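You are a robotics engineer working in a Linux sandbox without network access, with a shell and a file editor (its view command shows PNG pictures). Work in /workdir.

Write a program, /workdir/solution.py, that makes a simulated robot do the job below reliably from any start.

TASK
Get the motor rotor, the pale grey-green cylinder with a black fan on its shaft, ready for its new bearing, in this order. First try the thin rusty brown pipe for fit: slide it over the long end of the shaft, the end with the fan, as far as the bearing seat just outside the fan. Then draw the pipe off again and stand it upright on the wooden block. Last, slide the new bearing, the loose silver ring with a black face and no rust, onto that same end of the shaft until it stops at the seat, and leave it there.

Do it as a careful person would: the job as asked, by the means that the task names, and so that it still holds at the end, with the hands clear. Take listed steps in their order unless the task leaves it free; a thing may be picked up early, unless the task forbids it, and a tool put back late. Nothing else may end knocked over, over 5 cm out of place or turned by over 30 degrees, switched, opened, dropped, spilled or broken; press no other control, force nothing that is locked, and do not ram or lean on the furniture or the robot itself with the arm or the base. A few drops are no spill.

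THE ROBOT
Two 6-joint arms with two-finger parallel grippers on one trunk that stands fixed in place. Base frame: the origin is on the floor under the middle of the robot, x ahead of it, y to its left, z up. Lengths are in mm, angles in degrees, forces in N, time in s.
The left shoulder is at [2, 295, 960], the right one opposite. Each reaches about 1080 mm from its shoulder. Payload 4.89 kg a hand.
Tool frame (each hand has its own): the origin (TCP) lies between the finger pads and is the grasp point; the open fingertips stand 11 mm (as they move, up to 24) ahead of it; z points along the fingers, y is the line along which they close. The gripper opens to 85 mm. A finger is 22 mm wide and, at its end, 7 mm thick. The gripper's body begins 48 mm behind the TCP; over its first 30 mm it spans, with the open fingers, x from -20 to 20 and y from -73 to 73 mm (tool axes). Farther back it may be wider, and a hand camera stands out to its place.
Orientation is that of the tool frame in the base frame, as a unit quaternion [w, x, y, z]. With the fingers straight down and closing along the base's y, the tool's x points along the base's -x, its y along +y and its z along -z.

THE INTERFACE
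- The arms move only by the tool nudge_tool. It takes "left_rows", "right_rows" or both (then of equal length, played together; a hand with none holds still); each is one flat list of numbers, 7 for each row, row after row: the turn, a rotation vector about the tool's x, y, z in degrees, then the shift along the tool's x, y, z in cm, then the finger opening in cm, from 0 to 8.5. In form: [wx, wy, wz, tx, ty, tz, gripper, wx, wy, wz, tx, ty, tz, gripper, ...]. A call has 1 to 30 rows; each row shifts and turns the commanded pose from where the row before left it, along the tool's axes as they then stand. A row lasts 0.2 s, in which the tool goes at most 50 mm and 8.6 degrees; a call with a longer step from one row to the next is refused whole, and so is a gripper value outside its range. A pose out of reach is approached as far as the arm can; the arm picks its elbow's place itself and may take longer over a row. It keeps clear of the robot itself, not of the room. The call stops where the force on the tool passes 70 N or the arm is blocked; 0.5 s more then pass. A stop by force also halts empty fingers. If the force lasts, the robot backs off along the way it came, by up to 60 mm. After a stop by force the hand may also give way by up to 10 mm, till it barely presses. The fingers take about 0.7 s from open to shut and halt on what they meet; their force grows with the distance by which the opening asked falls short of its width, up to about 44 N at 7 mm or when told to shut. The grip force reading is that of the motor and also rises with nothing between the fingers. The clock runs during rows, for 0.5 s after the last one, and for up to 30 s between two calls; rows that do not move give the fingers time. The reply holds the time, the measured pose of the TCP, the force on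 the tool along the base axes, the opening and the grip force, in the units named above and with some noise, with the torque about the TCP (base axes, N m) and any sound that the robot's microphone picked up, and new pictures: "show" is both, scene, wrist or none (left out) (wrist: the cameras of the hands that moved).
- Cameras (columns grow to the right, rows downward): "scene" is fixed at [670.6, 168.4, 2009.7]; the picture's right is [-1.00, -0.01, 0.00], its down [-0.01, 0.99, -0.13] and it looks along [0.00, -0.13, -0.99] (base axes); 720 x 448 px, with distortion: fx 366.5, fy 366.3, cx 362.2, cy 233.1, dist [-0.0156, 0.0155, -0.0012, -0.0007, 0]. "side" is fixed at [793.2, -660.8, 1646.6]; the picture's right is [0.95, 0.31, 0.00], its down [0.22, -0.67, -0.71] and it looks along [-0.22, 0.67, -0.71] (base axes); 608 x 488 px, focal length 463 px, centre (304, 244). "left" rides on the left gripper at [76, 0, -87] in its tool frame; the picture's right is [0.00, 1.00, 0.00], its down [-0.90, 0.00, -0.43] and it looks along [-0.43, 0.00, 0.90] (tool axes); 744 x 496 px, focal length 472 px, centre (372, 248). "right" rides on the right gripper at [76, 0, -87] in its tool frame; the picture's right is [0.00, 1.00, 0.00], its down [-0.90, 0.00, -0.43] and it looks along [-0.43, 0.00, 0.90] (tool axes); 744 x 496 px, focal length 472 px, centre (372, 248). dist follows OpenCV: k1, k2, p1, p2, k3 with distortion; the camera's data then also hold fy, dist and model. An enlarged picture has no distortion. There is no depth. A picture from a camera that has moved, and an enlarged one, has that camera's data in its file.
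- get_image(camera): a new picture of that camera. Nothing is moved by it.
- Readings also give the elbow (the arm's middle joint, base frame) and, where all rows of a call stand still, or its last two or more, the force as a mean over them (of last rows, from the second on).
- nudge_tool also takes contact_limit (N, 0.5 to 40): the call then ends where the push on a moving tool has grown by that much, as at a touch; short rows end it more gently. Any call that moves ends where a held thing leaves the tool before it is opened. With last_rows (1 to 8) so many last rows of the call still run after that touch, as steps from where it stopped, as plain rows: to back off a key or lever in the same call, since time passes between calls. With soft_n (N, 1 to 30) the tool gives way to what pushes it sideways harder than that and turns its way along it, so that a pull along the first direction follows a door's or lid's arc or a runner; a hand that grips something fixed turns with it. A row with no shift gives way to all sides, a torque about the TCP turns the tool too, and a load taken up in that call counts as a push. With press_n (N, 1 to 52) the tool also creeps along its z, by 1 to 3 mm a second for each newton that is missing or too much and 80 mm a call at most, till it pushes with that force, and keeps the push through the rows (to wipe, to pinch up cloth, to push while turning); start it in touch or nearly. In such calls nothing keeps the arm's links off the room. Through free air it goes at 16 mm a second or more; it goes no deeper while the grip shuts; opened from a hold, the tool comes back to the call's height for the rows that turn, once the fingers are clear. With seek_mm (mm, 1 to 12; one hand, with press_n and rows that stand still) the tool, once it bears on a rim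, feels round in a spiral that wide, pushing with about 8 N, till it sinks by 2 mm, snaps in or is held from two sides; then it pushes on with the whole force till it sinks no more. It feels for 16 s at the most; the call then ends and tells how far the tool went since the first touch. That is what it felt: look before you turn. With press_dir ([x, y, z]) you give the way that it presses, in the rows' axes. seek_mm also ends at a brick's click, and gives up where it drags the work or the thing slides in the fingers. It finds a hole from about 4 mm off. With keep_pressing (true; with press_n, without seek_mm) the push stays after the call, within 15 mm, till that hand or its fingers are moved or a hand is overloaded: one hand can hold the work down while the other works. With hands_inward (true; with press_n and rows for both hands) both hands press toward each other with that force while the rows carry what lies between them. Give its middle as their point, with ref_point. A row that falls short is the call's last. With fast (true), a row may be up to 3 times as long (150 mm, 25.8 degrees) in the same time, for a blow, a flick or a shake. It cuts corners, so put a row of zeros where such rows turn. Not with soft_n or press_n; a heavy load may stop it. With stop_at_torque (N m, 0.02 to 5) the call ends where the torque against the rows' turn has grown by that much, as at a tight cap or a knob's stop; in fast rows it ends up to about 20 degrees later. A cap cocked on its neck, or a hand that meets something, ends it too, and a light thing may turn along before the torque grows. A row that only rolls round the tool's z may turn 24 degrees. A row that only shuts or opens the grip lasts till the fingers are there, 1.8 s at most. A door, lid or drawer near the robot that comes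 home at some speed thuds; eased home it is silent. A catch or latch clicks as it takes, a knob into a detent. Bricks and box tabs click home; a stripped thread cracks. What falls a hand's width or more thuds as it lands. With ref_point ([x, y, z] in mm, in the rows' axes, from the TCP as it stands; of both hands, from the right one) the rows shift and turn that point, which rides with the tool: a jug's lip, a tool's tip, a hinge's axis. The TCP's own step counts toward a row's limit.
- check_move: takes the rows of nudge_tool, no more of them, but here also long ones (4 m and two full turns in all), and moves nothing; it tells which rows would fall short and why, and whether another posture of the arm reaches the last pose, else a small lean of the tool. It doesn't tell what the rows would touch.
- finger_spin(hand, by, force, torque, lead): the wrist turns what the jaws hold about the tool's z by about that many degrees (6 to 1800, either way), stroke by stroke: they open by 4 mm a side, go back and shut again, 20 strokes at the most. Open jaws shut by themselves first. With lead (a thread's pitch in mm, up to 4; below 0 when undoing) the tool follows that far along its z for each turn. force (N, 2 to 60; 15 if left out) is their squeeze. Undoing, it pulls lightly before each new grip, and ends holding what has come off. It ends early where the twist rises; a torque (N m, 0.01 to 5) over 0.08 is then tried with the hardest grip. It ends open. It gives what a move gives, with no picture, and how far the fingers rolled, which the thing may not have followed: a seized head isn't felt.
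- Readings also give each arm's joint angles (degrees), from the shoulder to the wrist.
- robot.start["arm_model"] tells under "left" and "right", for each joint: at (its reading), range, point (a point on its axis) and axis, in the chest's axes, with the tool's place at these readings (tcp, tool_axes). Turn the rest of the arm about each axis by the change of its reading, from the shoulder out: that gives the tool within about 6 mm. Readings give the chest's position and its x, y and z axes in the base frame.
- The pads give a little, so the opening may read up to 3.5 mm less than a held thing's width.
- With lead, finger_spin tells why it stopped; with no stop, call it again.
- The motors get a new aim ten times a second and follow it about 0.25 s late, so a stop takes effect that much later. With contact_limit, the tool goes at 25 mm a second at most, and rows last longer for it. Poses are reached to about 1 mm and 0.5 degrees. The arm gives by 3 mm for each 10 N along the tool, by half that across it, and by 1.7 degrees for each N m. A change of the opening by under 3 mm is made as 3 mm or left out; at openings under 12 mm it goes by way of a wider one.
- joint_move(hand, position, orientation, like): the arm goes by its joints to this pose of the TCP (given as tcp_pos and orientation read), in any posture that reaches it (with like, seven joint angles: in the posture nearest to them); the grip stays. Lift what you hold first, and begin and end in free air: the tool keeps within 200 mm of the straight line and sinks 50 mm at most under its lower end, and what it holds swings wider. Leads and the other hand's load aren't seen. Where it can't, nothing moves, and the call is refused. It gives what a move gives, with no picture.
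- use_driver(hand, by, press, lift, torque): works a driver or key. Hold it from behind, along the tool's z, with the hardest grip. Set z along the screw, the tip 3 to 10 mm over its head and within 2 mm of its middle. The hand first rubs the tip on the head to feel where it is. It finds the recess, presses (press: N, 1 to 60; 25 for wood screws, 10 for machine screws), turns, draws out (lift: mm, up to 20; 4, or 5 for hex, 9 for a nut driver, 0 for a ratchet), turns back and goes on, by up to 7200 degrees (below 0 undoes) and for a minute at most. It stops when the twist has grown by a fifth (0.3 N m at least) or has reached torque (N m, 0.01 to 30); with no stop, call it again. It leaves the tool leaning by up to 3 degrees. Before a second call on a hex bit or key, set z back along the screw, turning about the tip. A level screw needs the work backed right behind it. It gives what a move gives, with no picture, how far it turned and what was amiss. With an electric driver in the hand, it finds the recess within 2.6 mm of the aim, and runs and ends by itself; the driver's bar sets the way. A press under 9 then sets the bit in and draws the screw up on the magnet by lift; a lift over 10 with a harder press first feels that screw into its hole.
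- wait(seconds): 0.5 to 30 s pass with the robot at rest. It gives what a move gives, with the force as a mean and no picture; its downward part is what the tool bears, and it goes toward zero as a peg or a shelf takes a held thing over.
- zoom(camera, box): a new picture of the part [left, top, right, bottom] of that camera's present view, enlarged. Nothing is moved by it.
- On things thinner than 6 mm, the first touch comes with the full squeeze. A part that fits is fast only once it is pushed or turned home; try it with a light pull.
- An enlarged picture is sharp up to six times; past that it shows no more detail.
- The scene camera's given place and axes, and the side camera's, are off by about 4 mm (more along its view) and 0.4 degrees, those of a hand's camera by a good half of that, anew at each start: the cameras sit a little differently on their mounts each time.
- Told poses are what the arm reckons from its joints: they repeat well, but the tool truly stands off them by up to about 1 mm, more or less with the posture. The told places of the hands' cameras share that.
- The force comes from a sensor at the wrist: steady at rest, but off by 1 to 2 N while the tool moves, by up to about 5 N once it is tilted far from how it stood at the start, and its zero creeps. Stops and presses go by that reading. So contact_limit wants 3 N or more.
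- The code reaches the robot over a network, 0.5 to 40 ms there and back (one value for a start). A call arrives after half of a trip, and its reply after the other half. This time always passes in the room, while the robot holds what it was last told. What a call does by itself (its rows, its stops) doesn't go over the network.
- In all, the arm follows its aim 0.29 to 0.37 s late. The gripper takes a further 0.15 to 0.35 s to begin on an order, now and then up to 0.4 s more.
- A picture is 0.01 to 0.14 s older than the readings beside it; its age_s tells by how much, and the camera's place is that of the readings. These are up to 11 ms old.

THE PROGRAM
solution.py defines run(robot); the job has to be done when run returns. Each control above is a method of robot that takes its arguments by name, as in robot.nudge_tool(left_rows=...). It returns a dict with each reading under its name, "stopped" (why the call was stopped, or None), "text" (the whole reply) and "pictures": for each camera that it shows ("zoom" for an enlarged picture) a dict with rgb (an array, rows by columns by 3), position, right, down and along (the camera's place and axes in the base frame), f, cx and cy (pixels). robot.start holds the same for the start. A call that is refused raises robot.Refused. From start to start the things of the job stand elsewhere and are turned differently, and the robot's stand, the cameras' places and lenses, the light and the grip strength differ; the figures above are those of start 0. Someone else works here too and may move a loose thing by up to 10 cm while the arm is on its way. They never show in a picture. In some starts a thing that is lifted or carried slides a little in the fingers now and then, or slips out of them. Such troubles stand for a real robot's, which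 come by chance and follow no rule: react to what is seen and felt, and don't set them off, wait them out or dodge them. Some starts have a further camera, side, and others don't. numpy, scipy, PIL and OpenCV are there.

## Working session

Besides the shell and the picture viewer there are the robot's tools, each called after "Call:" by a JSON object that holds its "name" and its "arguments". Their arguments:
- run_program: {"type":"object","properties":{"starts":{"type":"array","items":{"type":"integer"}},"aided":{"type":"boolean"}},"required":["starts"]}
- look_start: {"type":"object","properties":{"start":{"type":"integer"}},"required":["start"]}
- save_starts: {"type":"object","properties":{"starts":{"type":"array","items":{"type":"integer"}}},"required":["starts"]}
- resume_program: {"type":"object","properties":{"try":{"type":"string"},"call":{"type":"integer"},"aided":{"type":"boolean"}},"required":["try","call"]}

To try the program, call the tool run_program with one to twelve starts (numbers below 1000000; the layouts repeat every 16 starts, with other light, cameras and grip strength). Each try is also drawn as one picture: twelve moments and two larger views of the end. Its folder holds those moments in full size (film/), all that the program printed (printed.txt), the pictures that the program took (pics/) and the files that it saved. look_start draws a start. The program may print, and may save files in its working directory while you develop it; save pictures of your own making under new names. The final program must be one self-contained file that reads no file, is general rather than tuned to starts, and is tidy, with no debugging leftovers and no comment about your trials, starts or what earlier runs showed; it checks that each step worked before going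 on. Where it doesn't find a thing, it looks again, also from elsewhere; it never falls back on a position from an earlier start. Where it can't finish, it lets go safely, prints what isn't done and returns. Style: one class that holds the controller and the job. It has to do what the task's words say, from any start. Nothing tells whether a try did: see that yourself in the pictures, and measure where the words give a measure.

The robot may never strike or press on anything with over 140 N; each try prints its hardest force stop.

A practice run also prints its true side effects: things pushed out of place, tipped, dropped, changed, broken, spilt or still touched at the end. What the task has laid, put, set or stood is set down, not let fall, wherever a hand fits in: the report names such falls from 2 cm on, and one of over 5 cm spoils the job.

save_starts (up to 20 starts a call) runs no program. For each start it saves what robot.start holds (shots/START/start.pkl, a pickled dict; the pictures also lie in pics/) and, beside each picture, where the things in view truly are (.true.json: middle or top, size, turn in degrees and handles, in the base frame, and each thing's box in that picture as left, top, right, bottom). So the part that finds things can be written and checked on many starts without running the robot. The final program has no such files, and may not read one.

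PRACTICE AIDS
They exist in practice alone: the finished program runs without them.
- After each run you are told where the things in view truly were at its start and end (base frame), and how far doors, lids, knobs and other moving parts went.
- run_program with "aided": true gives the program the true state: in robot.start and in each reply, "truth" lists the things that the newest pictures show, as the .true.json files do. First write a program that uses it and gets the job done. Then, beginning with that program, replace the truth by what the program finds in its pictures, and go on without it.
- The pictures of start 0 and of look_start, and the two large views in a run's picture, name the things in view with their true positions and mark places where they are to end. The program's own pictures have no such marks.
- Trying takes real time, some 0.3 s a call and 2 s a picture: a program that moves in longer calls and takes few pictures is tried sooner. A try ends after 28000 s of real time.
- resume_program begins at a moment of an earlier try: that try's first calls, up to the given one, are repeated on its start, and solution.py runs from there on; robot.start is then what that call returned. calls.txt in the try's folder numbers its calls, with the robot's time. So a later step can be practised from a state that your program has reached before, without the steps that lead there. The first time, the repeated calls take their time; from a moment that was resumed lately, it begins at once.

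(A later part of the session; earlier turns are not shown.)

View /tmp/m.png

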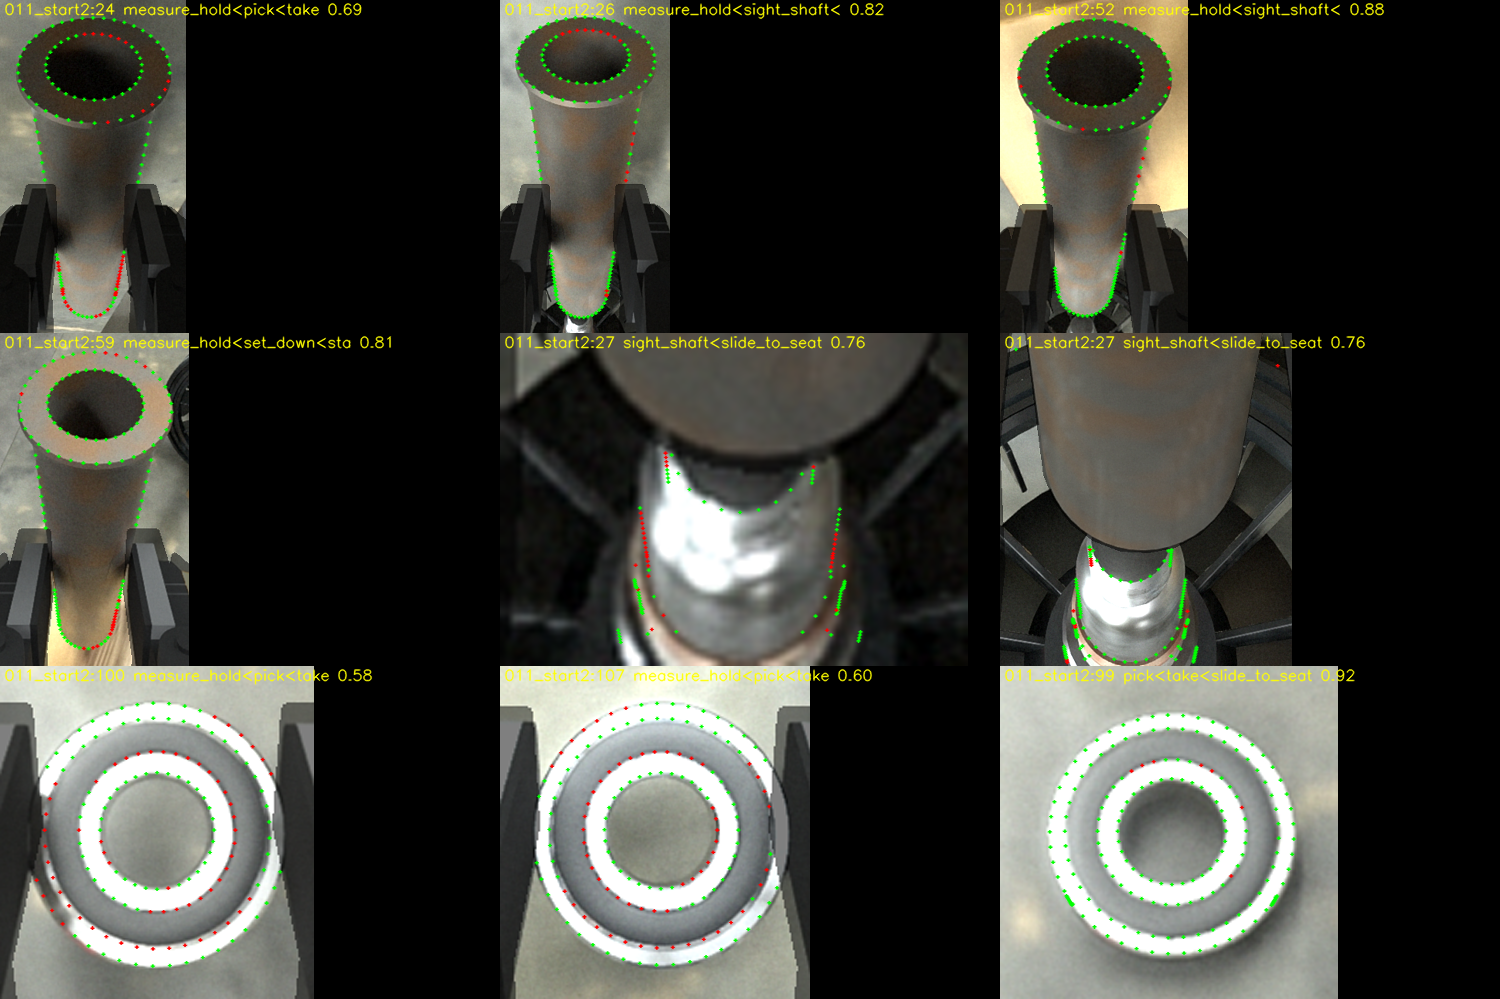

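```bash
cd /workdir; ls; ls dev runs; wc -l dev/main.py; sed -n 1,420p dev/main.py
```

```text
__pycache__
dev
pics
runs
shots
solution.py
start0
dev:
base.py
calib.py
dbg.py
geo.py
hook.py
lg.sh
main.py
mk.sh
mont.py
sf.py
t6.py
t7.py
vis.py

runs:
002_start0
003_start0
004_start0
005_start0
008_start1
009_start1
010_start1
011_start1
011_start2
1018 dev/main.py
"""Get a motor rotor ready for its new bearing.

The right hand tries the pipe on the shaft, stands it on the block and slides the bearing up to its seat.
The left hand passes the bearing across where it lies beyond the right hand's reach.
Things are spotted by their colours, placed by fitting their outlines to the hand cameras' pictures,
and brought home by touch. Lengths are in mm, angles in degrees, and poses are 4 x 4 matrices.
"""
from types import SimpleNamespace

import cv2
import numpy as np
from numpy.linalg import inv, norm
from scipy.spatial.distance import cdist
from scipy.spatial.transform import Rotation

UP = np.array([0.0, 0.0, 1.0])


# Poses

def unit(vector):
    return np.asarray(vector, float) / norm(vector)


def pose_of(origin, axes=np.eye(3)):
    pose = np.eye(4)
    pose[:3, :3], pose[:3, 3] = axes, origin
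    return pose


def step_of(shift=(0, 0, 0), turn=(0, 0, 0)):
    return pose_of(shift, Rotation.from_rotvec(turn, degrees=True).as_matrix())


def frame_of(origin, z, y):
    z = unit(z)
    x = unit(np.cross(y, z))
    return pose_of(origin, np.column_stack([x, np.cross(z, x), z]))


def carry(pose, points):
    return np.asarray(points, float) @ pose[:3, :3].T + pose[:3, 3]


def raised(pose, height):
    return pose_of(height * UP) @ pose


def backed(tool, distance):
    return tool @ pose_of([0, 0, -distance])


def rolled(pose):
    """The pose turned about its own z axis, all the way round."""
    return [pose @ step_of(turn=(0, 0, angle)) for angle in range(0, 360, 15)]


def difference(start, end):
    """The shift and the turn from one pose to another, in the axes of the first."""
    step = inv(start) @ end
    return step[:3, 3], Rotation.from_matrix(step[:3, :3]).as_rotvec(degrees=True)


def line(start, end, stride):
    shift, turn = difference(start, end)
    count = int(max(norm(shift) / stride, norm(turn) / 6.0)) + 1
    return [start @ step_of(shift * k / count, turn * k / count) for k in range(1, count + 1)]


def corners(xs, ys, zs):
    return np.array([[x, y, z] for x in xs for y in ys for z in zs], float)


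# The things of the job, each in a frame of its own with z along its axis.
#   body: the tubes it is made of (from z, to z, bore's radius, radius)
#   sides, rims, lines: the edges that show, each with the way the brightness steps outward (0: either)
#   rests: the poses it may lie in, from a frame on the bench whose x runs along the thing
#   looks: its colours from above, as patches (from x, to x, half width, colour) within a window
#   doubt: how far a first guess of its pose may be off, along and about its own axes
#   grip: its pose in the tool frame when held, its y pointing to the side the hand comes from

def grip_of(tilt, origin):
    c, s = np.cos(np.radians(tilt)), np.sin(np.radians(tilt))
    return frame_of(origin, (s, 0, -c), (-c, 0, -s))


ROTOR = SimpleNamespace(
    name='rotor', lines=[],
    body=[(-233, -205, 0, 6.0), (-205, -180.5, 0, 11.0), (-180.5, -65, 0, 34.0), (-65, -31, 0, 12.0), (-52, -37, 43, 54.0),
          (-37, -31.5, 43, 55.0), (-31, -12, 0, 10.7), (-12, 0, 0, 8.5), (0, 4.5, 0, 8.7), (4.5, 31, 0, 7.4),
          (31, 46.6, 0, 5.0)],
    sides=[(-172, -80, 34.1, -1), (-36.5, -32, 54.9, 0), (-29, -13.5, 10.8, 0), (-11, -0.5, 8.55, 0), (1, 4, 8.7, 0),
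           (5.5, 29.5, 7.45, 0), (35, 45.5, 5.2, 0)],
    rims=[(-180.5, 33.8, -1), (-69.6, 33.9, 0), (-36.8, 54.9, 0), (-31.2, 54.9, 1), (-12, 8.5, -1), (0.1, 8.6, 0),
          (4.5, 7.55, 0), (46.6, 4.85, 0)],
    rests=[step_of((-100, 0, 0), (0, 0, angle)) @ frame_of((100, 0, 62), (0.9866, 0, 0.1633), UP)
           for angle in range(-12, 13, 6)], doubt=(7, 3, 8, 0.3, 3.5, 0),
    looks=SimpleNamespace(height=50, cell=4.0, turns=range(0, 360, 8), window=(-215, 55, 68), patches=[
        (-184, -72, 34, (0.75, -0.05, 0.0)), (-58, -28, 54, (-1.2, 0.0, -0.1)), (-15, 35, 8, (0.3, 0.0, 0.0))]))
PIPE = SimpleNamespace(
    name='pipe', lines=[], body=[(0, 131, 8.7, 12.0), (131, 135, 8.7, 13.7)],
    sides=[(1, 126, 12.0, 0)], rims=[(0, 12.0, 0), (135, 13.7, 0), (135, 8.7, 1)],
    rests=[frame_of((-67.5 * way, 0, 12), (way, 0, 0.012), UP) for way in (1, -1)], doubt=(5, 3, 5, 0.6, 4, 0),
    looks=SimpleNamespace(height=12, cell=2.5, turns=range(0, 180, 5), window=(-85, 85, 28), patches=[
        (-67.5, 67.5, 12, (-0.3, 0.15, 0.1))]),
    width=24.0, grip=grip_of(60, (-56.9, 0, 52.5)), peek=(0, -12, 56))
BEARING = SimpleNamespace(
    name='bearing', lines=[], body=[(0, 12, 8.5, 19.9)],
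    sides=[(1, 11, 20.0, 0)], rims=[(11.6, 19.9, 0), (12, 17.4, 1), (12, 12.1, -1), (12, 8.8, 1)],
    rests=[np.eye(4)], doubt=(3, 3, 2.5, 0.5, 0.5, 0),
    looks=SimpleNamespace(height=12, cell=1.25, turns=(0,), window=(0, 0, 26), patches=[
        (0, 0, 20, (0.5, 0.0, 0.0)), (0, 0, 16.6, (-0.5, 0.0, 0.0)),
        (0, 0, 11.6, (0.6, 0.0, 0.0)), (0, 0, 8.5, (-0.4, 0.0, 0.0))]),
    width=40.0, grip=grip_of(38, (-11.9, 0, 24.2)), peek=(0, 38, 56))
BLOCK = SimpleNamespace(
    name='block', sides=[], rims=[], body=[(-38, 0, 0, 62.0)],
    lines=[edge for s in (-1, 1) for edge in (((-45, 44.3 * s, 0), (45, 44.3 * s, 0), (0, s, 0), -1),
                                              ((49.3 * s, -40, 0), (49.3 * s, 40, 0), (s, 0, 0), -1))],
    rests=[step_of((0, 0, 38), (0, 0, angle)) for angle in (0, 90)], doubt=(6, 6, 3, 0.2, 0.2, 5),
    looks=SimpleNamespace(height=38, cell=4.0, turns=range(0, 180, 8), window=(-68, 68, 63), patches=[
        (-50, 50, 45, (0.7, 0.2, 0.3))]))
THINGS = (ROTOR, PIPE, BEARING, BLOCK)

# Stations along the shaft, from the seat outward: the step up from the thread, the tip, and free air.
STEP, TIP, CLEAR = 32.0, 46.6, 60.0


def gap_to(thing, pose, points):
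    """The distance of each point from the thing's body."""
    local = carry(inv(pose), points)
    z0, z1, _, radius = np.array(thing.body).T[..., None]
    across, along = np.hypot(local[:, 0], local[:, 1]) - radius, np.maximum(z0 - local[:, 2], local[:, 2] - z1)
    return np.hypot(np.maximum(across, 0), np.maximum(along, 0)).min(0)


def balls_of(thing):
    """Rows of centre and radius that fill the thing's body."""
    return np.array([[0, 0, z, radius] for z0, z1, _, radius in thing.body for z in np.arange(z0 + 2, z1, 15)])


def extent_of(thing):
    return np.vstack([corners((-radius, radius), (-radius, radius), (z0, z1)) for z0, z1, _, radius in thing.body])


# The robot

CAMERA = frame_of((75.7, 0.0, -86.4), (-0.4305, 0, 0.9026), (-0.9026, 0, -0.4305))
DOWNWARD = frame_of((0, 0, 0), -UP, (0, 1, 0))
PARK = {'left': pose_of((420, 480, 1240)) @ DOWNWARD, 'right': pose_of((420, -480, 1240)) @ DOWNWARD}
REACH = (450, 1150, -650, 650)
WIDE_OPEN, HALF_OPEN = 85.0, 60.0
OPEN_FINGERS = SimpleNamespace(body=[], sides=[], rims=[], lines=[edge for s in (-1, 1) for edge in (
    ((-10.4, 42.45 * s, -12), (-10.4, 42.45 * s, 5), (-1, 0, 0), 1),
    ((-6, 42.45 * s, 11.2), (6, 42.45 * s, 11.2), (0, 0, 1), 1),
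    ((10.5, 49.7 * s, -24), (10.5, 49.7 * s, 6), (0, s, 0), 0),
    ((10.5, 44.5 * s, -25.2), (10.5, 48.7 * s, -25.2), (0, 0, -1), 0),
    ((9.5, 44 * s, 10.5), (9.5, 48.7 * s, 10.5), (1, 0, 1), 1))])


def fingertip(width):
    """How far the fingertips stand ahead of the TCP at this opening."""
    return -32.0 + np.sqrt(57.0 ** 2 - (width / 2 - 5.0) ** 2)


def fingertips(width):
    return corners((-11, 11), (-width / 2 - 7, width / 2 + 7), (fingertip(width),))


def hand_balls(width):
    """Rows of centre and radius, in the tool frame, that cover the hand and its camera."""
    balls = [(*corner, 0) for corner in fingertips(width)]
    for s in (-1, 1):
        balls += [(0, s * (width / 2 + 4), fingertip(width) - 14, 11), (0, s * (width / 2 + 12), -15, 15),
                  (0, s * (width / 2 + 14), -42, 19), (0, 35 * s, -65, 25), (-52, 15 * s, -88, 22)]
    balls += [(0, 0, -z, 45) for z in (90, 130, 170, 210)] + [(50, 0, -108, 20), (80, 0, -98, 25)]
    return np.array(balls, float)


def arm_of(start, hand):
    model, chest = start['arm_model'][hand], np.array(start['chest position'])
    moving = norm(model['axis'], axis=1) > 0.5
    limits = np.array(model['range'])[moving] + [8, -8]
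    limits[2, 0], limits[4] = 20, (20, 160)  # away from the stretched elbow and the flat wrist
    return SimpleNamespace(
        moving=moving, at=np.array(model['at'])[moving], limits=limits,
        points=np.array(model['point'])[moving] + chest, axes=[unit(axis) for axis in np.array(model['axis'])[moving]],
        tool=frame_of(model['tcp'] + chest, model['tool_axes'][2], model['tool_axes'][1]))


def forward(arm, joints):
    """The tool's pose, and the place and axis of every joint, at these joint angles."""
    pose, points, axes = np.eye(4), [], []
    for point, axis, angle in zip(arm.points, arm.axes, np.radians(joints - arm.at)):
        points.append(carry(pose, point))
        axes.append(pose[:3, :3] @ axis)
        turn = cv2.Rodrigues(axis * angle)[0]
        pose = pose @ pose_of(point - turn @ point, turn)
    return pose @ arm.tool, np.array(points), np.array(axes)


def inverse(arm, tool, joints):
    """Joint angles, sought from the given ones, that reach the pose with ease, or None."""
    for _ in range(60):
        pose, points, axes = forward(arm, joints)
        turn = Rotation.from_matrix(tool[:3, :3] @ pose[:3, :3].T).as_rotvec()
        error = np.r_[(tool - pose)[:3, 3] / 300, turn]
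        if norm(error) < 1e-4:
            return joints if abs(joints[5]) < arm.limits[5, 1] else None
        slope = np.vstack([np.cross(axes, pose[:3, 3] - points).T / 300, axes.T])
        change = np.degrees(slope.T @ np.linalg.solve(slope @ slope.T + 1e-3 * np.eye(6), error))
        joints = joints + change * min(1.0, 20.0 / np.abs(change).max())
        joints = np.r_[np.clip(joints[:5], *arm.limits[:5].T), (joints[5] + 180) % 360 - 180]
    return None


# Pictures

def view_of(picture, mount=np.eye(4)):
    axes = Rotation.from_matrix(np.column_stack([picture[key] for key in ('right', 'down', 'along')])).as_matrix()
    dist = picture.get('dist')
    return SimpleNamespace(
        pose=pose_of(picture['position'], axes) @ mount, rgb=np.asarray(picture['rgb'], np.float32),
        focal=np.array([picture['f'], picture.get('fy') or picture['f']]),
        centre=np.array([picture['cx'], picture['cy']]) - 0.5,
        dist=np.zeros(5) if dist is None else np.asarray(dist, float),
        hidden=np.zeros(picture['rgb'].shape[:2], np.uint8))


def project(view, points):
    local = carry(inv(view.pose), points)
    x, y = np.moveaxis(np.clip(local[..., :2] / np.maximum(local[..., 2:], 1.0), -2.5, 2.5), -1, 0)
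    k1, k2, p1, p2, k3 = view.dist
    r2 = np.minimum(x * x + y * y, 2.0)
    gain = 1 + r2 * (k1 + r2 * (k2 + r2 * k3))
    bent = np.stack([x * gain + 2 * p1 * x * y + p2 * (r2 + 2 * x * x),
                     y * gain + 2 * p2 * x * y + p1 * (r2 + 2 * y * y)], -1)
    return bent * view.focal + view.centre


def sample(image, pixels):
    return cv2.remap(image, np.ascontiguousarray(pixels, np.float32), None, cv2.INTER_LINEAR)


def visible(view, pixels, margin=4):
    rows, columns = view.hidden.shape
    u, v = np.moveaxis(np.round(pixels).astype(int), -1, 0)
    inside = (u >= margin) & (u < columns - margin) & (v >= margin) & (v < rows - margin)
    return inside & (view.hidden[np.clip(v, 0, rows - 1), np.clip(u, 0, columns - 1)] == 0)


def hide(view, points):
    """Mark the convex hull of the points as hiding what lies behind it."""
    hull = cv2.convexHull(project(view, points).astype(np.int32))
    cv2.fillConvexPoly(view.hidden, hull, 1)
    cv2.polylines(view.hidden, [hull], True, 1, 6)


def hide_fingers(view, tool, width):
    tip, half = fingertip(width), width / 2
    for s in (-1, 1):
        hide(view, carry(tool, corners((-11, 11), (s * half, s * (half + 8)), (tip - 45, tip))))
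        hide(view, carry(tool, np.vstack([corners((-8, 8), (s * (half + 12),), (tip - 8,)),
                                          corners((-14, 14), (s * (half + 3), s * (half + 20)), (tip - 40,))])))
        hide(view, carry(tool, corners((-14, 18), (s * (half - 1), s * (half + 45)), (tip - 75, tip - 33))))


def without(view, thing, pose):
    """A copy of the view in which the thing at this pose hides what lies behind it."""
    view = SimpleNamespace(**{**vars(view), 'hidden': view.hidden.copy()})
    angles = np.linspace(0, 2 * np.pi, 24)
    for z0, z1, _, radius in thing.body:
        hide(view, carry(pose, [(radius * np.cos(a), radius * np.sin(a), z) for a in angles for z in (z0, z1)]))
    return view


def outline(thing, eye):
    """The edge points seen from the eye: rows of place, tangent, outward direction and brightness step."""
    rows = []
    heading, distance = np.arctan2(eye[1], eye[0]), np.hypot(eye[0], eye[1])
    for z0, z1, radius, sign in thing.sides:
        for side in (-1, 1) if distance > 1.2 * radius else ():
            angle = heading + side * np.arccos(radius / distance)
            c, s = np.cos(angle), np.sin(angle)
            rows += [[radius * c, radius * s, z, 0, 0, 1, c, s, 0, sign]
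                     for z in np.linspace(z0, z1, int(3 * np.sqrt(z1 - z0)))]
    for z, radius, sign in thing.rims:
        angles = np.linspace(0, 2 * np.pi, int(11 * np.sqrt(radius)), endpoint=False)
        rows += [[radius * c, radius * s, z, -s, c, 0, c, s, 0, sign] for c, s in zip(np.cos(angles), np.sin(angles))]
    if rows:
        places = np.array(rows)[:, :3]
        rays = (eye - places) / norm(eye - places, axis=1, keepdims=True)
        path = places[:, None] + rays[:, None] * np.geomspace(1.0, 250.0, 60)[:, None]
        across, along = np.hypot(path[..., 0], path[..., 1]), path[..., 2]
        blocked = np.any([(along > z0) & (along < z1) & (across < radius - 0.35) & (across >= bore)
                          for z0, z1, bore, radius in thing.body], axis=(0, 2))
        rows = [row for row, behind in zip(rows, blocked) if not behind]
    for start, end, outward, sign in thing.lines:
        rows += [[*place, *unit(np.subtract(end, start)), *outward, sign] for place in np.linspace(start, end, 20)]
    return np.reshape(rows, (-1, 10))


def edges_in(view, thing, pose):
    """Where the thing's edges fall in the view, and how they move with each of its six freedoms."""
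    rows = outline(thing, carry(inv(pose), view.pose[:3, 3]))
    rows = rows[visible(view, project(view, carry(pose, rows[:, :3])))]
    places = carry(pose, rows[:, :3])
    pixels = project(view, places)
    tangent, outward = (project(view, carry(pose, rows[:, :3] + 0.1 * rows[:, k:k + 3])) - pixels for k in (3, 6))
    normal = tangent[:, ::-1] * [1, -1] / (norm(tangent, axis=1, keepdims=True) + 1e-9)
    normal *= np.where((normal * outward).sum(1, keepdims=True) < 0, -1, 1)
    slope = np.stack([project(view, carry(pose @ step_of(d[:3], d[3:]), rows[:, :3])) - pixels
                      for d in 0.01 * np.eye(6)], -1) / 0.01
    noise = np.hypot(0.5, 0.12 * view.focal[0] / norm(places - view.pose[:3, 3], axis=1))
    return SimpleNamespace(pixels=pixels, normal=normal, slope=slope, sign=rows[:, 9], noise=noise)


def edge_field(view, blur):
    """For each pixel, the direction of its edge without and with the sign of the step."""
    image = cv2.GaussianBlur(np.log(view.rgb + 20), (0, 0), blur)
    gx, gy = (cv2.Sobel(image, cv2.CV_32F, *order) * (blur / 8) for order in ((1, 0), (0, 1)))
    power = (gx * gx + gy * gy).mean(2) + 0.06 ** 2
    return np.dstack([(gx * gx - gy * gy).mean(2) / power, 2 * (gx * gy).mean(2) / power,
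                      gx.mean(2) / np.sqrt(power), gy.mean(2) / np.sqrt(power)])


def search(thing, pose, views, doubt):
    """The pose within the doubt whose outline lies best on the views' edges, by a narrowing random search."""
    random = np.random.default_rng(0)
    mean, cover = np.zeros(6), np.diag(doubt ** 2)
    for _ in range(8):
        trials = random.multivariate_normal(np.zeros(6), cover, 1500)
        score, count = np.zeros(len(trials)), 0
        for view in views:
            edges = edges_in(view, thing, pose @ step_of(mean[:3], mean[3:]))
            if len(edges.pixels) < 5:
                continue
            pixels = edges.pixels + np.einsum('nij,tj->tni', edges.slope, trials, optimize=True)
            blur = np.clip(0.22 * np.median(pixels.std(0)), 1.0, 6.0)
            (nx, ny), sign = edges.normal.T, edges.sign
            weights = np.column_stack([(sign == 0) * (nx * nx - ny * ny), (sign == 0) * 2 * nx * ny,
                                       sign * nx, sign * ny])
            score += sample(edge_field(view, blur), pixels).reshape(len(trials), -1) @ weights.ravel()
            count += len(nx)
        score -= 0.003 * max(count, 1) * (((mean + trials) / (doubt + 1e-3)) ** 2).sum(1)
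        best = trials[np.argsort(-score)[:30]]
        mean, cover = mean + best[:5].mean(0), np.cov(best.T) + 0.05 * cover
    return pose @ step_of(mean[:3], mean[3:])


def edge_offsets(view, edges, reach):
    """How far off each edge point the nearest edge of the picture lies, and its contrast."""
    across = np.arange(-12, 12.5, 0.5)
    normal, sign = edges.normal[:, None], edges.sign[:, None]
    rungs = edges.pixels[:, None] + across[:, None] * normal
    profile = np.mean([sample(view.rgb, rungs + along * normal[..., ::-1] * [1, -1]) for along in range(-2, 3)], 0)
    profile = cv2.GaussianBlur(profile, (9, 1), 1.5)
    rise = np.gradient(profile, 0.5, axis=1)
    strength = np.where(sign == 0, np.sqrt((rise ** 2).mean(2)), sign * rise.mean(2))
    contrast = np.maximum(strength, 0) / (profile.mean(2) + 20)
    contrast = contrast / (contrast + 0.04)
    contrast *= (strength >= np.roll(strength, 1, 1)) & (strength > np.roll(strength, -1, 1))
    merit = contrast * np.exp(-0.5 * (across / reach[:, None]) ** 2)
    at, index = merit[:, 1:-1].argmax(1) + 1, np.arange(len(merit))
    before, top, after = (strength[index, at + k] for k in (-1, 0, 1))
    offset = across[at] + np.clip(0.25 * (after - before) / np.maximum(2 * top - before - after, 1e-6), -0.5, 0.5)
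    return offset, contrast[index, at]


def fit(thing, guess, views, doubt):
    """The thing's pose near the guess, and the share of its outline that the views bear out."""
    doubt = np.asarray(doubt, float)
    pose = search(thing, guess, views, doubt)
    stiffness = 1 / (doubt + 1e-3) ** 2
    for width in (3.0, 2.2, 1.6, 1.2, 1.0, 1.0):
        matrix, pull, matched = np.diag(stiffness), -stiffness * np.concatenate(difference(guess, pose)), []
        for view in views:
            edges = edges_in(view, thing, pose)
            if len(edges.pixels) < 5:
                continue
            offset, contrast = edge_offsets(view, edges, 1.5 * width * edges.noise)
            weight = 0.2 * (contrast / edges.noise / (1 + (offset / (width * edges.noise)) ** 2)) ** 2
            slope = np.einsum('ni,nij->nj', edges.normal, edges.slope)
            matrix += slope.T @ (weight[:, None] * slope)
            pull += slope.T @ (weight * offset)
            matched += list((contrast > 0.3) & (np.abs(offset) < 1.5 * edges.noise))
        step = np.linalg.solve(matrix, pull)
        pose = pose @ step_of(step[:3], step[3:])
    return pose, sum(matched) / (len(matched) + 10)


def mount_of(picture):
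    """How a hand's camera sits off its told place, from the wide open fingers in its picture."""
    view = view_of(picture)
    seen, support = fit(OPEN_FINGERS, view.pose @ inv(CAMERA), [view], (3, 3, 4, 0.01, 0.01, 0.15))
    return inv(CAMERA) @ inv(seen) @ view.pose if support > 0.3 else np.eye(4)


def plan_of(view, area, height, cell):
    """The view laid flat on a level plane: each cell's place, brightness and hues, and whether it is seen."""
    xs, ys = np.arange(area[0], area[1], cell), np.arange(area[2], area[3], cell)
    points = np.stack(np.broadcast_arrays(xs[:, None], ys, height), -1)
    pixels = project(view, points)
    span = cell * view.focal[0] / norm(points.mean((0, 1)) - view.pose[:3, 3])
    image = np.log(sample(cv2.GaussianBlur(view.rgb, (0, 0), max(0.4 * span, 0.3)), pixels) + 12)
    red, green, blue = np.moveaxis(image, -1, 0)
    return SimpleNamespace(points=points, image=np.dstack([image.mean(2), red - green, green - blue]),
                           seen=visible(view, pixels, 1), span=span)


def around(point, half):
    return point[0] - half, point[0] + half, point[1] - half, point[1] + half


def agreement(views, height):
    """The share of the level plane at this height on which the grain of two views, apart along y, agrees."""
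    plans = [plan_of(view, REACH, height, 3.0) for view in views]
    both = cv2.erode((plans[0].seen & plans[1].seen).astype(np.uint8), np.ones((15, 15))) > 0
    a, b = (np.gradient(plan.image[..., 0], axis=1) for plan in plans)
    ab, aa, bb = (cv2.GaussianBlur(product, (0, 0), 4) for product in (a * b, a * a, b * b))
    return (np.maximum(2 * ab / (aa + bb + 1e-5), 0)[both] ** 4).sum() / (both.sum() + 1000)
```

```bash
cd /workdir; sed -n 420,760p dev/main.py
```

```text
    return (np.maximum(2 * ab / (aa + bb + 1e-5), 0)[both] ** 4).sum() / (both.sum() + 1000)


def blend(image, kernel):
    return cv2.filter2D(image, -1, kernel, borderType=cv2.BORDER_CONSTANT)


def covered(u, v, u0, u1, half):
    return np.hypot(u, v) < half if u0 == u1 else (u > u0) & (u < u1) & (np.abs(v) < half)


def likenesses(thing, view, area, level, count):
    """The frames on a level surface where the view looks most like the thing lying there, best first."""
    looks, gain = thing.looks, np.float32([1, 3, 3])
    plan = plan_of(view, area, level + looks.height, looks.cell)
    if not plan.seen.any():
        return []
    image = (plan.image - np.median(plan.image[plan.seen], axis=0)) * gain * plan.seen[..., None]
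    size = int(np.hypot(np.abs(looks.window[:2]).max(), looks.window[2]) / looks.cell) + 1
    x, y = np.mgrid[-size:size + 1, -size:size + 1] * looks.cell
    best, heading = np.full(plan.seen.shape, -1.0), np.zeros(plan.seen.shape)
    for turn in looks.turns:
        c, s = np.cos(np.radians(turn)), np.sin(np.radians(turn))
        u, v = x * c + y * s, y * c - x * s
        window = covered(u, v, *looks.window).astype(np.float32)
        window /= window.sum()
        model = np.zeros((*u.shape, 3), np.float32)
        for *patch, colour in looks.patches:
            model[covered(u, v, *patch)] = colour * gain
        model = cv2.GaussianBlur(model, (0, 0), max(0.5, 0.7 / plan.span))
        model -= (model * window[..., None]).sum((0, 1))
        common = sum(blend(image[..., k], model[..., k] * window) for k in range(3))
        varied = blend((image ** 2).sum(2), window) - (blend(image, window) ** 2).sum(2)
        expected = ((model ** 2).sum(2) * window).sum()
        score = common / np.sqrt((varied + 0.15 * expected) * expected) * plan.seen
        heading[score > best] = turn
        best = np.maximum(best, score)
    frames = []
    while len(frames) < count and best.max() > 0.3:
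        at = np.unravel_index(best.argmax(), best.shape)
        frames.append(step_of(plan.points[at] - looks.height * UP, (0, 0, heading[at])))
        best[norm(plan.points - plan.points[at], axis=-1) < 60] = -1
    return frames


class RotorJob:
    """The controller and the job. One hand works at a time; a step that fails raises RuntimeError."""

    def __init__(self, robot):
        self.robot = robot
        self.reading = robot.start
        self.arms = {hand: arm_of(robot.start, hand) for hand in PARK}
        self.mounts = {hand: mount_of(robot.start['pictures'][hand]) for hand in PARK}
        self.opening = dict.fromkeys(PARK, WIDE_OPEN)
        self.hand = 'left'
        self.part = None  # what the working hand holds
        self.held = None  # that part's pose in the tool frame
        self.places = {}  # each thing's pose as last known
        self.sources = {}  # the tool's pose where each part was taken off the bench
        self.bench = None
        self.overview = None
        self.random = np.random.default_rng(0)

    # Moving

    def tool(self):
        w, x, y, z = self.reading[self.hand + '_orientation']
        return pose_of(self.reading[self.hand + '_tcp_pos'], Rotation.from_quat([x, y, z, w]).as_matrix())

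    def joints(self, hand):
        return np.array(self.reading[hand + '_joint angles'])[self.arms[hand].moving]

    def width(self):
        return self.reading[self.hand + '_width']

    def follow(self, path, **options):
        """Lead the tool through the poses; returns whether it was stopped on the way."""
        last = self.tool()
        for first in range(0, len(path), 30):
            rows = []
            for pose in path[first:first + 30]:
                shift, turn = difference(last, pose)
                rows += [*turn, *shift / 10, self.opening[self.hand] / 10]
                last = pose
            self.reading = self.robot.nudge_tool(**{self.hand + '_rows': [float(v) for v in rows]}, **options)
            self.check_hold()
            if self.reading['stopped']:
                return True
        return False

    def check_hold(self):
        if self.part is None:
            return
        self.places[self.part.name] = self.tool() @ self.held
        if self.width() < self.part.width - 5:
            part, self.part = self.part, None
            raise RuntimeError(f'the {part.name} has left the fingers')

    def move(self, goal):
        if self.follow(line(self.tool(), goal, 20.0)):
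            raise RuntimeError('the hand was stopped on its way')

    def feel(self, goal, stride, limit=4.0):
        """Go straight and slowly toward the goal; returns whether something was touched."""
        return self.follow(line(self.tool(), goal, stride), contact_limit=limit)

    def set_fingers(self, opening):
        self.opening[self.hand] = opening
        self.follow([self.tool()])

    def rest(self):
        self.reading = self.robot.wait(seconds=0.6)
        self.check_hold()

    def room(self, hand, joints, ignore=None):
        """How far the arm, its hand and its load are from the bench and from the known things."""
        tool, points, _ = forward(self.arms[hand], joints)
        loaded = self.part is not None and hand == self.hand
        balls = hand_balls(self.part.width if loaded else HALF_OPEN)
        links = np.linspace(points[2:5], points[3:6], 5).reshape(-1, 3)
        centres = np.vstack([carry(tool, balls[:, :3]), links])
        radii = np.r_[balls[:, 3], np.full(len(links), 60.0)]
        height = (centres[:, 2] - radii).min() - self.bench
        if loaded:
            load = balls_of(self.part)
            centres = np.vstack([centres, carry(tool @ self.held, load[:, :3])])
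            radii = np.r_[radii, load[:, 3]]
            height = min(height, centres[-len(load):, 2].min() - self.bench)
        gaps = [(gap_to(thing, self.places[thing.name], centres) - radii).min() for thing in THINGS
                if thing.name in self.places and thing is not ignore and thing is not self.part]
        return height, min(gaps, default=np.inf)

    def strain(self, hand, tool, ignore):
        """How awkward a pose is for this hand; infinite where it is out of reach or has no room."""
        arm = self.arms[hand]
        joints = inverse(arm, tool, arm.at)
        if joints is None:
            return np.inf
        height, gap = self.room(hand, joints, ignore)
        if height < 0 or gap < 2:
            return np.inf
        outward = unit((tool[:3, 3] - arm.points[0]) * [1, 1, 0])
        excess = [(60 - joints[2]) / 30, (abs(joints[4] - 90) - 35) / 25, (abs(joints[5]) - 140) / 20,
                  (40 - gap) / 20, -2 * tool[:3, 2] @ outward]
        return (np.maximum(excess, 0) ** 2).sum() + 4 * tool[2, 2] + np.abs(joints - self.joints(hand)).sum() / 400

    def choose(self, hand, options, stations, ignore=None):
        """The option whose stations, a list of tool poses, suit the hand best, or None."""
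        costs = [max(self.strain(hand, tool, ignore) for tool in stations(option)) for option in options]
        return options[np.argmin(costs)] if min(costs) < np.inf else None

    def crossing(self, start, end):
        """A straight path that turns the tool as the joints would, or None where it lacks reach or room."""
        arm = self.arms[self.hand]
        first, last = inverse(arm, start, self.joints(self.hand)), inverse(arm, end, arm.at)
        if first is None or last is None:
            return None
        count = int(max(norm((end - start)[:3, 3]) / 20, np.abs(last - first).sum() / 8)) + 1
        path, joints = [], first
        for t in np.linspace(0, 1, count + 1):
            axes = forward(arm, first + t * (last - first))[0][:3, :3]
            path.append(pose_of((start + t * (end - start))[:3, 3], axes))
            joints = inverse(arm, path[-1], joints)
            if joints is None or min(np.subtract(self.room(self.hand, joints), (35, 15))) < 0:
                return None
        return path

    def route(self, start, goal):
        """Poses that lead up, across as low as there is room, and down to the goal, or None."""
        for level in min(start[2, 3], goal[2, 3]) + np.arange(0, 350, 25):
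            path = self.crossing(*(raised(pose, max(level - pose[2, 3], 0)) for pose in (start, goal)))
            if path:
                return [start, *path, goal]
        return None

    def travel(self, goal):
        for attempt in range(2):
            poses = self.route(self.tool(), goal)
            if poses is not None:
                break
            if attempt or goal is PARK[self.hand]:
                raise RuntimeError('there is no free way for the hand')
            self.travel(PARK[self.hand])
        path = [pose for start, end in zip(poses, poses[1:]) for pose in line(start, end, 30.0)]
        stopped = self.follow(path)
        shift, turn = difference(self.tool(), goal)
        if stopped or norm(shift) > 8 or norm(turn) > 3:
            raise RuntimeError('the hand did not get where it was sent')

    def park(self):
        if norm(difference(self.tool(), PARK[self.hand])[0]) > 10:
            self.travel(PARK[self.hand])

    def use(self, hand):
        if hand != self.hand:
            self.park()
            self.hand = hand

    # Seeing

    def view(self, box=None):
        """A picture from the working hand's camera, enlarged if a box is given, with its fingers masked."""
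        if box is None:
            self.rest()
            picture = self.robot.get_image(camera=self.hand)['pictures'][self.hand]
        else:
            picture = self.robot.zoom(camera=self.hand, box=box)['pictures']['zoom']
        view = view_of(picture, self.mounts[self.hand])
        hide_fingers(view, self.tool(), self.width())
        return view

    def enlarged(self, view, points):
        """A new picture of the part of the view that holds the points."""
        size = np.array(view.hidden.shape[::-1])
        pixels = project(view, points)
        low, high = np.clip([pixels.min(0) - 15, pixels.max(0) + 15], 0, size)
        half = size * np.clip(((high - low) / size).max(), 0.25, 0.9) / 2
        middle = np.clip((low + high) / 2, half, size - half)
        return self.view([int(v) for v in (*(middle - half), *(middle + half))])

    def past_load(self, view):
        return view if self.part is None else without(view, self.part, self.tool() @ self.held)

    def measure_bench(self):
        """Find the bench's height as the level on which two pictures from above agree."""
        self.bench = min(self.reading[hand + '_tcp_pos'][2] for hand in PARK) - 150
        self.use('right')
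        for ahead in (540, 640):
            views = []
            for side in (-320, -140):
                self.travel(pose_of((ahead, side, PARK['right'][2, 3])) @ DOWNWARD)
                views.append(self.view())
            heights = np.arange(600.0, self.bench, 6.0)
            for spread in (np.arange(-6.0, 6.1, 0.75), 0):
                scores = [agreement(views, height) for height in heights]
                heights = heights[np.argmax(scores)] + spread
            if max(scores) > 0.02:
                self.bench = float(heights)
                return
        raise RuntimeError('the bench was not found')

    def leads(self, thing):
        """Points to look at for the thing: where it last was, where the fixed cameras suggest, then everywhere."""
        if thing.name in self.places:
            yield carry(self.places[thing.name], extent_of(thing).mean(0))
        for camera in (None, 'scene', 'side'):
            if camera is None:
                view = self.overview
            elif camera in self.robot.start['pictures']:
                if self.part is None:
                    self.park()
                view = view_of(self.robot.get_image(camera=camera)['pictures'][camera])
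            else:
                continue
            for frame in likenesses(thing, view, REACH, self.bench, 1 if camera is None else 3):
                yield carry(frame @ thing.rests[0], extent_of(thing).mean(0))
        for y in np.arange(REACH[2] + 150, REACH[3], 200):
            for x in (700, 900):
                yield np.array([x, y, self.bench])

    def look_at(self, point):
        """A view of the point from above, clear of the fingers and their load, or None if no hand gets one."""
        spots = [(0, -0.17, 1)] if self.part is None else [(-0.45, -0.12, 1), (0.45, -0.12, 1)]
        options = [pose_of(point) @ heading @ step_of(turn=(0, pitch, 0)) @ pose_of(-carry(CAMERA, 330 * unit(spot)))
                   for heading in rolled(DOWNWARD)[::2] for pitch in (0, -20) for spot in spots]
        hands = [self.hand] if self.part else ['left', 'right'] if point[1] > 200 else ['right', 'left']
        for hand in hands:
            tool = self.choose(hand, options, lambda option: [option])
            if tool is not None:
                self.use(hand)
                if self.part is None:
                    self.opening[hand] = WIDE_OPEN
                self.travel(tool)
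                return self.past_load(self.view())
        return None

    def recognise(self, thing, view, point):
        """The thing's pose if the view shows it near the point, or None."""
        frames = likenesses(thing, view, around(point, 220), self.bench, 2)
        guesses = [frame @ rest for frame in frames for rest in thing.rests]
        if thing.name in self.places:
            guesses.append(self.places[thing.name])
        fits = [fit(thing, guess, [view], thing.doubt) for guess in guesses]
        pose, support = max(fits, key=lambda result: result[1], default=(None, 0))
        if support < 0.4:
            return None
        close = self.past_load(self.enlarged(view, carry(pose, extent_of(thing))))
        rivals = [guess for guess, share in fits if share > support - 0.2]
        pose, support = max((fit(thing, guess, [close], np.multiply(thing.doubt, 0.4)) for guess in rivals),
                            key=lambda result: result[1])
        return pose if support > 0.45 else None

    def find(self, thing):
        for point in self.leads(thing):
            view = self.look_at(point)
            pose = None if view is None else self.recognise(thing, view, point)
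            if pose is not None:
                self.places[thing.name] = pose
                return pose
        raise RuntimeError(f'the {thing.name} was not found')

    def measure_hold(self, view):
        """Take the held part's pose in the fingers from the view."""
        for slack in (1, 4):
            doubt = (0.5, 2 * slack, 2 * slack, 2 * slack, 0.3, 0)
            pose, support = fit(self.part, self.tool() @ self.held, [view], doubt)
            if support > 0.55:
                self.held = inv(self.tool()) @ pose
                return
        part = self.part
        self.put_back()
        raise RuntimeError(f'the {part.name} does not sit well in the fingers')

    # Taking and leaving

    def grasp_for(self, hand, part, place):
        """The part's pose, rolled to where this hand best takes it, or None."""
        def stations(option):
            tool = option @ inv(part.grip)
            return [tool, backed(tool, 60), raised(tool, 60)]
        return self.choose(hand, rolled(place), stations, part)

    def pick(self, part):
        found = self.find(part)
        for hand in ('right', 'left'):
            place = self.grasp_for(hand, part, found)
            if place is not None:
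                break
        else:
            raise RuntimeError(f'the {part.name} is out of reach')
        self.use(hand)
        self.opening[hand] = HALF_OPEN
        self.travel(backed(place @ inv(part.grip), 60))
        place, support = fit(part, place, [self.view()], part.doubt)
        if support < 0.5:
            raise RuntimeError(f'the {part.name} is no longer where it was')
        tool = place @ inv(part.grip)
        lying = carry(tool, fingertips(part.width))[:, 2].min() < self.bench + 8
        above = raised(tool, 6 * lying)
        self.move(backed(above, 45))
        if self.feel(above, 4.0):
```

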